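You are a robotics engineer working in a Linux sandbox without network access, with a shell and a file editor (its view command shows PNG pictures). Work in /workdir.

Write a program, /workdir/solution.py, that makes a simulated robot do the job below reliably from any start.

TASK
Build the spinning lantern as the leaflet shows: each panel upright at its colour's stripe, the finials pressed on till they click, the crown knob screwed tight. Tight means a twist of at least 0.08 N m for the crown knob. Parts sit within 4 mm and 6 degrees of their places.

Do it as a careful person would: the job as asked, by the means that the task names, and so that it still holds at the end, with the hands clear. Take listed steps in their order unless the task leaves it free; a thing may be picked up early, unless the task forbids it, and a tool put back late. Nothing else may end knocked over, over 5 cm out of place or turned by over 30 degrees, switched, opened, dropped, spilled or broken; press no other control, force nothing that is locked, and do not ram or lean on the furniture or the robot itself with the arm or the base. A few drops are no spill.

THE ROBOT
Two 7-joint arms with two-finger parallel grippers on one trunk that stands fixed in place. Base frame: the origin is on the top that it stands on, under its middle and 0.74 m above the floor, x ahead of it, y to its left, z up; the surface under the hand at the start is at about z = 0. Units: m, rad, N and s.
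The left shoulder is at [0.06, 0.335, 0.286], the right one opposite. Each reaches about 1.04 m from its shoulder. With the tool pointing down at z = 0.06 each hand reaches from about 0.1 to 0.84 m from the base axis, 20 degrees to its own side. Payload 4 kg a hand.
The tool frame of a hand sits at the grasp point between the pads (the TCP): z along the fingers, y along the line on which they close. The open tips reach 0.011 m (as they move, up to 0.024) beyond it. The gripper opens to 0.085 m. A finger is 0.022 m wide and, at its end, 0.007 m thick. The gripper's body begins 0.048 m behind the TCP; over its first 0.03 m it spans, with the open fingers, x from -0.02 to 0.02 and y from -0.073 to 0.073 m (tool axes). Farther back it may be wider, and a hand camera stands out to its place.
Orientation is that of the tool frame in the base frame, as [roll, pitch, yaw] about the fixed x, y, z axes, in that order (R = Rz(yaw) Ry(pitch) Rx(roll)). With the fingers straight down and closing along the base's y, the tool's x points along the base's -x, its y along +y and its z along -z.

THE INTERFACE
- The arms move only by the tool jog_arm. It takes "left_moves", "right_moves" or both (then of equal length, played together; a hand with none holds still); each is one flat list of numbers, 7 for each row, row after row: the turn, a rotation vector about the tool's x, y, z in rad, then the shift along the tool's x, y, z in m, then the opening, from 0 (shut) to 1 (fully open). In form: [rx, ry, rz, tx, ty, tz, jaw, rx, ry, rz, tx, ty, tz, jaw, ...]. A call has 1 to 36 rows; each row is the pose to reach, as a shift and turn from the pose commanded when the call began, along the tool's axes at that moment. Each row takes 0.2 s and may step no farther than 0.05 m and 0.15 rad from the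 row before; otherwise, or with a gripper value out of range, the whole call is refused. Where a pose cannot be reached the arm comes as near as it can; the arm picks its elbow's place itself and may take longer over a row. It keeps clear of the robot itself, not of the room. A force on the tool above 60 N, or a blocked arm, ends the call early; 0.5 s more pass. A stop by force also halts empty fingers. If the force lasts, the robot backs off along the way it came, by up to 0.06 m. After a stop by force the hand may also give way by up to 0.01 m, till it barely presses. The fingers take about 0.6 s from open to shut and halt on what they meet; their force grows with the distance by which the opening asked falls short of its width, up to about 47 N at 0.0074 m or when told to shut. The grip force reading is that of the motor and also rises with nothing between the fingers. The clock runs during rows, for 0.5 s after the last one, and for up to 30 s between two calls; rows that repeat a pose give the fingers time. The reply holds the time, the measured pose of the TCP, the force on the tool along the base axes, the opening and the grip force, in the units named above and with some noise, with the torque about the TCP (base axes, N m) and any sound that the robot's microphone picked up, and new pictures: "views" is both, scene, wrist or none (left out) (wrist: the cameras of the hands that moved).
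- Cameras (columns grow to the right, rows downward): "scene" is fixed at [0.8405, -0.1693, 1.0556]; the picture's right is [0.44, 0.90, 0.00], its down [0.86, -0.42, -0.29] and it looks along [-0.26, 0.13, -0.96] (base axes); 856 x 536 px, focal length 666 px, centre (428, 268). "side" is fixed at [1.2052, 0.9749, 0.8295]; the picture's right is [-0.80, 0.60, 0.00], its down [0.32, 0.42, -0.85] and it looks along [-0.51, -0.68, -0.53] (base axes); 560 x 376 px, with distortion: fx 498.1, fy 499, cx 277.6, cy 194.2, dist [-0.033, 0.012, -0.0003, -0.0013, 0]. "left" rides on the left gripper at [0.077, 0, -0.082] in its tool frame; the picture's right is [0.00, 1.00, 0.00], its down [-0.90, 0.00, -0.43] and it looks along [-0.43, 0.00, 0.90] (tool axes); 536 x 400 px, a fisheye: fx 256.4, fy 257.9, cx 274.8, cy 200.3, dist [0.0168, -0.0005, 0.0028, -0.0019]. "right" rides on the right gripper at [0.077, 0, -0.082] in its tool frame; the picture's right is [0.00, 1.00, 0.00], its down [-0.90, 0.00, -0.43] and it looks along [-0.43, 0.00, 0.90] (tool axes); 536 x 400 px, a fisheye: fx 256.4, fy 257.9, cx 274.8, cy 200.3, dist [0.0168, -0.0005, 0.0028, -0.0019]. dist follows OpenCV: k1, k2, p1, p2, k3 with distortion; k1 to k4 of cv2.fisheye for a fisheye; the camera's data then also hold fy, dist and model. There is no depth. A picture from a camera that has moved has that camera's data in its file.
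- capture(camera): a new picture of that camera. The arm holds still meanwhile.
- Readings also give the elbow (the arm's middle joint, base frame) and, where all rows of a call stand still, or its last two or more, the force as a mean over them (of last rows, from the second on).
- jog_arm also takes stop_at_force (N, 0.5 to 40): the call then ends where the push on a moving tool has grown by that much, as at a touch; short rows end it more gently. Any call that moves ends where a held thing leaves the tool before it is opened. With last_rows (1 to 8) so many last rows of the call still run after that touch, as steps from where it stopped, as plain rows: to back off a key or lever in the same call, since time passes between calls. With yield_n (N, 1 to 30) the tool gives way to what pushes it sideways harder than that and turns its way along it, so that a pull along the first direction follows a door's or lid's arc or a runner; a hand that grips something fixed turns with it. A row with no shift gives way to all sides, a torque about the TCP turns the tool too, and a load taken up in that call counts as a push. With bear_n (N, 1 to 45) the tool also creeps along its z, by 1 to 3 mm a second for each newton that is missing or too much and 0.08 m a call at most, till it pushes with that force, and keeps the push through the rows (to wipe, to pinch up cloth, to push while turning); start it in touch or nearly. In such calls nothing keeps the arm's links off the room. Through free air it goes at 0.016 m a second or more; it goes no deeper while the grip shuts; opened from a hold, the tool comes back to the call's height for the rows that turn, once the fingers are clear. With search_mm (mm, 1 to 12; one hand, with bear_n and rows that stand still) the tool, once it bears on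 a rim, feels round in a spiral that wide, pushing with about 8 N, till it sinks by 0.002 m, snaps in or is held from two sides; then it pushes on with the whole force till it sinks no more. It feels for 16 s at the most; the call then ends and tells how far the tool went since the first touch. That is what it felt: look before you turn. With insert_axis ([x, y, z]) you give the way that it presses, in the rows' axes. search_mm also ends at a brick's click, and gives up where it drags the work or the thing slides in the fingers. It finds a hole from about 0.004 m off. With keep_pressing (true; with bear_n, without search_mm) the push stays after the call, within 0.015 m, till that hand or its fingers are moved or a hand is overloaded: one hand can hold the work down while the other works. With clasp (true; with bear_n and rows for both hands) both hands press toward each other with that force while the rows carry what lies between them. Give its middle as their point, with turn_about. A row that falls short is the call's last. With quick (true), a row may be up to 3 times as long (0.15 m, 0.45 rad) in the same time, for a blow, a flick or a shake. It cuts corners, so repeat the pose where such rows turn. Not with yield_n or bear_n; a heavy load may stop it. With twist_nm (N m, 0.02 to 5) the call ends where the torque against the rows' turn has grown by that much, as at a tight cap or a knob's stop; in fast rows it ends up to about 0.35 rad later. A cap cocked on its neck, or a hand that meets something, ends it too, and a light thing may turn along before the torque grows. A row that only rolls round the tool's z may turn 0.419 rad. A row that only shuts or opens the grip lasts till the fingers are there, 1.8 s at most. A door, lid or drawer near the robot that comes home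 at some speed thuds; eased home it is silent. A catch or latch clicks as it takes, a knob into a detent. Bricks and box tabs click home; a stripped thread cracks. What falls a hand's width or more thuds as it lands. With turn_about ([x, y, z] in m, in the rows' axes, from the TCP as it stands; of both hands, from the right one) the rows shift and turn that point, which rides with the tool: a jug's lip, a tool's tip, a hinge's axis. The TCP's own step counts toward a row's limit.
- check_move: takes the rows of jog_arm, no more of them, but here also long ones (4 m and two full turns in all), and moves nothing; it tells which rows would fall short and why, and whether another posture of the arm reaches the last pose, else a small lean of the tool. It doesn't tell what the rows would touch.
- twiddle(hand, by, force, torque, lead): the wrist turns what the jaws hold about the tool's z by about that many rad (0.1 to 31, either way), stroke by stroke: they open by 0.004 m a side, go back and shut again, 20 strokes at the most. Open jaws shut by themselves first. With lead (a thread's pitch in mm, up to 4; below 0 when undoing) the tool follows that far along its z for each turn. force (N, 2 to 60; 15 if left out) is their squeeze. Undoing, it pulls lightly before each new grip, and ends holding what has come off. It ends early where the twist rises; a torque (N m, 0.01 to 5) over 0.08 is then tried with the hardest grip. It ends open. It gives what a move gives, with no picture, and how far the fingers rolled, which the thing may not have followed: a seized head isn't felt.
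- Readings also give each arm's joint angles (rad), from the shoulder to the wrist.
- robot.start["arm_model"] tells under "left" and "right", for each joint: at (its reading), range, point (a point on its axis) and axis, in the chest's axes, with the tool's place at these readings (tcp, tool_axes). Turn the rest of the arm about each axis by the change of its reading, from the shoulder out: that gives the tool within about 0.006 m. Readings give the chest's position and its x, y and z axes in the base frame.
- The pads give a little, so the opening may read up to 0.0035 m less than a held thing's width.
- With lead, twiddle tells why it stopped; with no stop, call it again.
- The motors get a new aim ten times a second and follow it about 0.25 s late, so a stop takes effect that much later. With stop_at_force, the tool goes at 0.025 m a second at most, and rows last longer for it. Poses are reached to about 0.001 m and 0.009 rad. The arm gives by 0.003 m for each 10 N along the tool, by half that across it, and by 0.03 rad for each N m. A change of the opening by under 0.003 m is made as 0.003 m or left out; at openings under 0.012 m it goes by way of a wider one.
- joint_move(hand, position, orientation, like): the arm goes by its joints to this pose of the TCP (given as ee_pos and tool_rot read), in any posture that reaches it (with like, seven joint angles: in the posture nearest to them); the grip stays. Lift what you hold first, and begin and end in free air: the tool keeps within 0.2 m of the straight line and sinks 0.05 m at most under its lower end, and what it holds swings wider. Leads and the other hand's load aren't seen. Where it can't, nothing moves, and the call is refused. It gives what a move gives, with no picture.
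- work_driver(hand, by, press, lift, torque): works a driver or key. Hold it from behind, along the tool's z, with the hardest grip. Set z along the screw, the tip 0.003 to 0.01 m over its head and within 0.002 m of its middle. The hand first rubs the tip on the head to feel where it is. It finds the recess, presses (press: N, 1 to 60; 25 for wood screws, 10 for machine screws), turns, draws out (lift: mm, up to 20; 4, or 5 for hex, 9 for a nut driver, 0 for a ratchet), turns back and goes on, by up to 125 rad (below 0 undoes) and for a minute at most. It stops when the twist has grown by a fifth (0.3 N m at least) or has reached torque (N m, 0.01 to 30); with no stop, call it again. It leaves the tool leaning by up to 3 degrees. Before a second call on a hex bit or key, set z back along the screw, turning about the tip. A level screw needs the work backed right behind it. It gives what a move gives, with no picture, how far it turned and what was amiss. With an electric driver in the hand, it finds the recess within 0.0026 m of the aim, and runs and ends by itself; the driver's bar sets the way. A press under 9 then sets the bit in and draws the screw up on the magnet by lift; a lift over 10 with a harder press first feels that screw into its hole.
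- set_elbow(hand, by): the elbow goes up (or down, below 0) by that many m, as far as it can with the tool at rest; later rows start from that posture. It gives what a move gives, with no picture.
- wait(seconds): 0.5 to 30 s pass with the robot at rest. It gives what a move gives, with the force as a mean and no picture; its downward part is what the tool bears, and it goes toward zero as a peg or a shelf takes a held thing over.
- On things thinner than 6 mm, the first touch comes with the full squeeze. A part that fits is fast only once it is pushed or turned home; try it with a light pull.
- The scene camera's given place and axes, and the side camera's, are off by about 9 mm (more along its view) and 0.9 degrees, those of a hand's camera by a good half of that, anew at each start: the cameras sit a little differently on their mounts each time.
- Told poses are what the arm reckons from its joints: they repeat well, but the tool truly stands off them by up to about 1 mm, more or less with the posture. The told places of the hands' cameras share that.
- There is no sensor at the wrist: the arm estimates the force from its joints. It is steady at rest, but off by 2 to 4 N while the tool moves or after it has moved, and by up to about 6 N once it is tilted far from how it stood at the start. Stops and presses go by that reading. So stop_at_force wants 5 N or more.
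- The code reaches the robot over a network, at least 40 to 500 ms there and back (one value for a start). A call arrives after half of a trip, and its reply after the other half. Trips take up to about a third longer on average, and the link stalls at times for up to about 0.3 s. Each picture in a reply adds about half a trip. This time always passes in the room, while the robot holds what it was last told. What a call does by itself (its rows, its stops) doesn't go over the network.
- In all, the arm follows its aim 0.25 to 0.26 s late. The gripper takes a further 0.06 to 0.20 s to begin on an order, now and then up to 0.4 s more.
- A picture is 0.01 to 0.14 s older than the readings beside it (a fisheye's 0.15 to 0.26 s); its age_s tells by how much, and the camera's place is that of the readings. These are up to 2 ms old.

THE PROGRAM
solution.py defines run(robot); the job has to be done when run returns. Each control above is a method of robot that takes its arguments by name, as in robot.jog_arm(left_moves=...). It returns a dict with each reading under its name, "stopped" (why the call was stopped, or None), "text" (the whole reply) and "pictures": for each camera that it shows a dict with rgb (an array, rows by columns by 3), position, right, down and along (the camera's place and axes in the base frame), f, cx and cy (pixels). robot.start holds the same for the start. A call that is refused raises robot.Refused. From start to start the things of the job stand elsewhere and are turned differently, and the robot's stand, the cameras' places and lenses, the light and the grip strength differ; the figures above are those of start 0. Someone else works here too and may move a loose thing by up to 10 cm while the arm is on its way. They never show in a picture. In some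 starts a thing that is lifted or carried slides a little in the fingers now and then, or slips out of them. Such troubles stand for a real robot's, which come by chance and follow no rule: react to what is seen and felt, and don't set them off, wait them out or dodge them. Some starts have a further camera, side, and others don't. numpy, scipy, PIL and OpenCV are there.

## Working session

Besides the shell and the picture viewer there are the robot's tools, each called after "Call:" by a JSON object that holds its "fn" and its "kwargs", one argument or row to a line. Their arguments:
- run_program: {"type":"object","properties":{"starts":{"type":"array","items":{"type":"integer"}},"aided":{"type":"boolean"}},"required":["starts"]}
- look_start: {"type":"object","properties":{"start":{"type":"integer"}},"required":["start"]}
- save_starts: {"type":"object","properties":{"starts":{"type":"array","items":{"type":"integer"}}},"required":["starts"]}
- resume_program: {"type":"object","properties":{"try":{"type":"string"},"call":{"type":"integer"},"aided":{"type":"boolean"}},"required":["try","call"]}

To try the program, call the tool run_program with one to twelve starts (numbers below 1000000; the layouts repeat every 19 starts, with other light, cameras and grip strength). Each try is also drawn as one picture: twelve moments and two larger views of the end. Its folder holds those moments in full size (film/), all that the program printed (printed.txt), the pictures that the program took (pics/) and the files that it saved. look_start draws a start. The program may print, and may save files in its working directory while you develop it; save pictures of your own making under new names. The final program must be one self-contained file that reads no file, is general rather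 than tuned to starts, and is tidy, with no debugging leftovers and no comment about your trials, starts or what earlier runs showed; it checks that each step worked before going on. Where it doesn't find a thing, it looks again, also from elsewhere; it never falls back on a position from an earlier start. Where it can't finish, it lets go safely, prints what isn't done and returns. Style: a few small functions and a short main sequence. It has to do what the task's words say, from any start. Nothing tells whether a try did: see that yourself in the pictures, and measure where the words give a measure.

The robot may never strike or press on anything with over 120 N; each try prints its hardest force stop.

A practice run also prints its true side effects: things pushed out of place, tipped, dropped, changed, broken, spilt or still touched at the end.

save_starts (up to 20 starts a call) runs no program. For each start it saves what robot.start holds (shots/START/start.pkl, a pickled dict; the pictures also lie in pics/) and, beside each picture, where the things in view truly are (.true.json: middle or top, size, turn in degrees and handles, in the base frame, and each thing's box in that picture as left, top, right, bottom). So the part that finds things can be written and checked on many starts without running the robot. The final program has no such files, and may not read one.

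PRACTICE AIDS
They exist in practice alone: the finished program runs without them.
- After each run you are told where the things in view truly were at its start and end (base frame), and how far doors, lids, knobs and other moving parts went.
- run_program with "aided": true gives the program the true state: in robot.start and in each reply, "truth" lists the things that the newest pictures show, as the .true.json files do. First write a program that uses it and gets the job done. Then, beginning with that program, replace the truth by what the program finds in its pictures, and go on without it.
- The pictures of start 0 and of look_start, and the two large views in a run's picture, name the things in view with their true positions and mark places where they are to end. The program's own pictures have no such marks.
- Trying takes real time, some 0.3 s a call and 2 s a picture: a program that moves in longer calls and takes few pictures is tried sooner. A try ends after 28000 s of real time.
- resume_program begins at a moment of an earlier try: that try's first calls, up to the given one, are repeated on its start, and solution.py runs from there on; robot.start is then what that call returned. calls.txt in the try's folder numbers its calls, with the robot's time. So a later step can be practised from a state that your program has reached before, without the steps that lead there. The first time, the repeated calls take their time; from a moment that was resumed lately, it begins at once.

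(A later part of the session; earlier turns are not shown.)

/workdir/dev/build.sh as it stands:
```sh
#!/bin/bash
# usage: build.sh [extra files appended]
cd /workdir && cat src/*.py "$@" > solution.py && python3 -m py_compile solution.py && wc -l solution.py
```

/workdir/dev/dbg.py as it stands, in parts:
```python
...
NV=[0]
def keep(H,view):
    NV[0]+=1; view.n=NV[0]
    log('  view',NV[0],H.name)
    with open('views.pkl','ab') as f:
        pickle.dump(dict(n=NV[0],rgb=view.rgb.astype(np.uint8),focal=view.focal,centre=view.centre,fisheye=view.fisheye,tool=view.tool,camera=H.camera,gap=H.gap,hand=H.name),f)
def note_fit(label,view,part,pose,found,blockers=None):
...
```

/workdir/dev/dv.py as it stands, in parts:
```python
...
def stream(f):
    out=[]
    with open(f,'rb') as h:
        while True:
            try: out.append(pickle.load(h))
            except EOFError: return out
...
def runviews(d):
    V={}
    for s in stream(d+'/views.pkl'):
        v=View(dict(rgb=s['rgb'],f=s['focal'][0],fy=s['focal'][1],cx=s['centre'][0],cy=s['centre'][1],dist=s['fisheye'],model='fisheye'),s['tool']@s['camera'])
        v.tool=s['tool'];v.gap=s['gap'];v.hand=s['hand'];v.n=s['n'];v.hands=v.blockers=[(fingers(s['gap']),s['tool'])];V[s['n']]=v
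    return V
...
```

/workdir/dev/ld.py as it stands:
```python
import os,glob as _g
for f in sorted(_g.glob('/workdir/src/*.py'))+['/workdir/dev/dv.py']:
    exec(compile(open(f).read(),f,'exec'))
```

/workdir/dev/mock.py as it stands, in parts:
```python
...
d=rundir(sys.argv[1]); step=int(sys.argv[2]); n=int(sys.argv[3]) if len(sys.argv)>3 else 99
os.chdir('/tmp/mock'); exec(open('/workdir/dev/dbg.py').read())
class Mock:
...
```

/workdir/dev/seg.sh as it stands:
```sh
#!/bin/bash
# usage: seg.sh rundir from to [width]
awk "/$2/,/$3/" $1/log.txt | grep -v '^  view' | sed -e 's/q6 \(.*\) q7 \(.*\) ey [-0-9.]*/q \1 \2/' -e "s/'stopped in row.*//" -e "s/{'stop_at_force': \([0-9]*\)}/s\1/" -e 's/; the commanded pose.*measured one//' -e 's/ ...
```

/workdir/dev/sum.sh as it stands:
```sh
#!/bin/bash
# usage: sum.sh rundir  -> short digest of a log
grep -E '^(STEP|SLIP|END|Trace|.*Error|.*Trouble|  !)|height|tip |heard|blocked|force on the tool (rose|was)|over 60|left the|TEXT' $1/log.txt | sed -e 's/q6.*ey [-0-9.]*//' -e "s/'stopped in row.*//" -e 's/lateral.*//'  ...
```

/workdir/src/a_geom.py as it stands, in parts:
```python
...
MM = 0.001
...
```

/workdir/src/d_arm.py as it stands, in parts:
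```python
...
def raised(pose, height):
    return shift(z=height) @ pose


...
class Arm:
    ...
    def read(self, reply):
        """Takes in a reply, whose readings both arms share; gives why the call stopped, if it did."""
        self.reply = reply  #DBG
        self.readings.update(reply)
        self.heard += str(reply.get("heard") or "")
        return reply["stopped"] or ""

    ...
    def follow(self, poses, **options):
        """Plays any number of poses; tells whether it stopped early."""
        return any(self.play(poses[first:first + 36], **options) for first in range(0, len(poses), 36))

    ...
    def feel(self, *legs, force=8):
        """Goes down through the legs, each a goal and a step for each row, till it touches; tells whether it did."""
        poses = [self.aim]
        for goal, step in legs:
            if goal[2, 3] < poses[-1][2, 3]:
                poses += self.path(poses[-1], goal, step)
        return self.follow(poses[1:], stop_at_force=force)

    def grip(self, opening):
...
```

Call:
{"fn": "run_program", "kwargs": {
  "starts": [25]
}}

```text
start 25: the program ran to its end; ended at 282 s after 143 calls; force stops 0; side effects: none; picture: runs/011_start25/film.png
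truly, at the start (base frame, m): lantern plinth middle [0.556, 0.081, 0.013], turned 177.0 degrees; battery tea light middle [0.704, -0.33, 0.016], turned 43.0 degrees; battery tea light middle [0.567, -0.186, 0.019], turned 36.0 degrees; lantern spindle middle [0.565, 0.22, 0.068], turned 90.0 degrees; picture drum middle [0.592, -0.118, 0.028], turned 161.0 degrees; vane wheel middle [0.463, -0.113, 0.018], turned -22.0 degrees; grooved post middle [0.669, 0.22, 0.082], turned 90.0 degrees; grooved post middle [0.617, 0.22, 0.082], turned 90.0 degrees; grooved post middle [0.513, 0.22, 0.082], turned 90.0 degrees; grooved post middle [0.461, 0.22, 0.082], turned 90.0 degrees; red lantern panel middle [0.65, -0.275, 0.061], turned 90.0 degrees; yellow lantern panel middle [0.592, -0.275, 0.061], turned 90.0 degrees; green lantern panel middle [0.534, -0.275, 0.061], turned 90.0 degrees; blue lantern panel middle [0.476, -0.275, 0.061], turned 90.0 degrees; roof frame middle [0.544, 0.434, 0.023], turned -85.0 degrees; corner finial middle [0.67, 0.28, 0.019], turned 90.0 degrees
truly, at the end (base frame, m): lantern plinth middle [0.556, 0.081, 0.013], turned 177.0 degrees; battery tea light middle [0.585, 0.081, 0.029], turned 21.0 degrees; battery tea light middle [0.529, 0.083, 0.029], turned 172.0 degrees; lantern spindle middle [0.556, 0.082, 0.068], turned 25.0 degrees; picture drum middle [0.556, 0.082, 0.091], turned 176.0 degrees; vane wheel middle [0.557, 0.081, 0.121], turned 18.0 degrees; grooved post middle [0.609, 0.024, 0.081], turned 88.0 degrees; grooved post middle [0.617, 0.22, 0.082], turned 90.0 degrees; grooved post middle [0.513, 0.22, 0.082], turned 90.0 degrees; grooved post middle [0.461, 0.22, 0.082], turned 90.0 degrees; red lantern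 panel middle [0.65, -0.275, 0.061], turned 90.0 degrees; yellow lantern panel middle [0.592, -0.275, 0.061], turned 90.0 degrees; green lantern panel middle [0.534, -0.275, 0.061], turned 90.0 degrees; blue lantern panel middle [0.476, -0.275, 0.061], turned 90.0 degrees; roof frame middle [0.544, 0.434, 0.023], turned -85.0 degrees; corner finial middle [0.67, 0.28, 0.019], turned 90.0 degrees
Not done: short run
```

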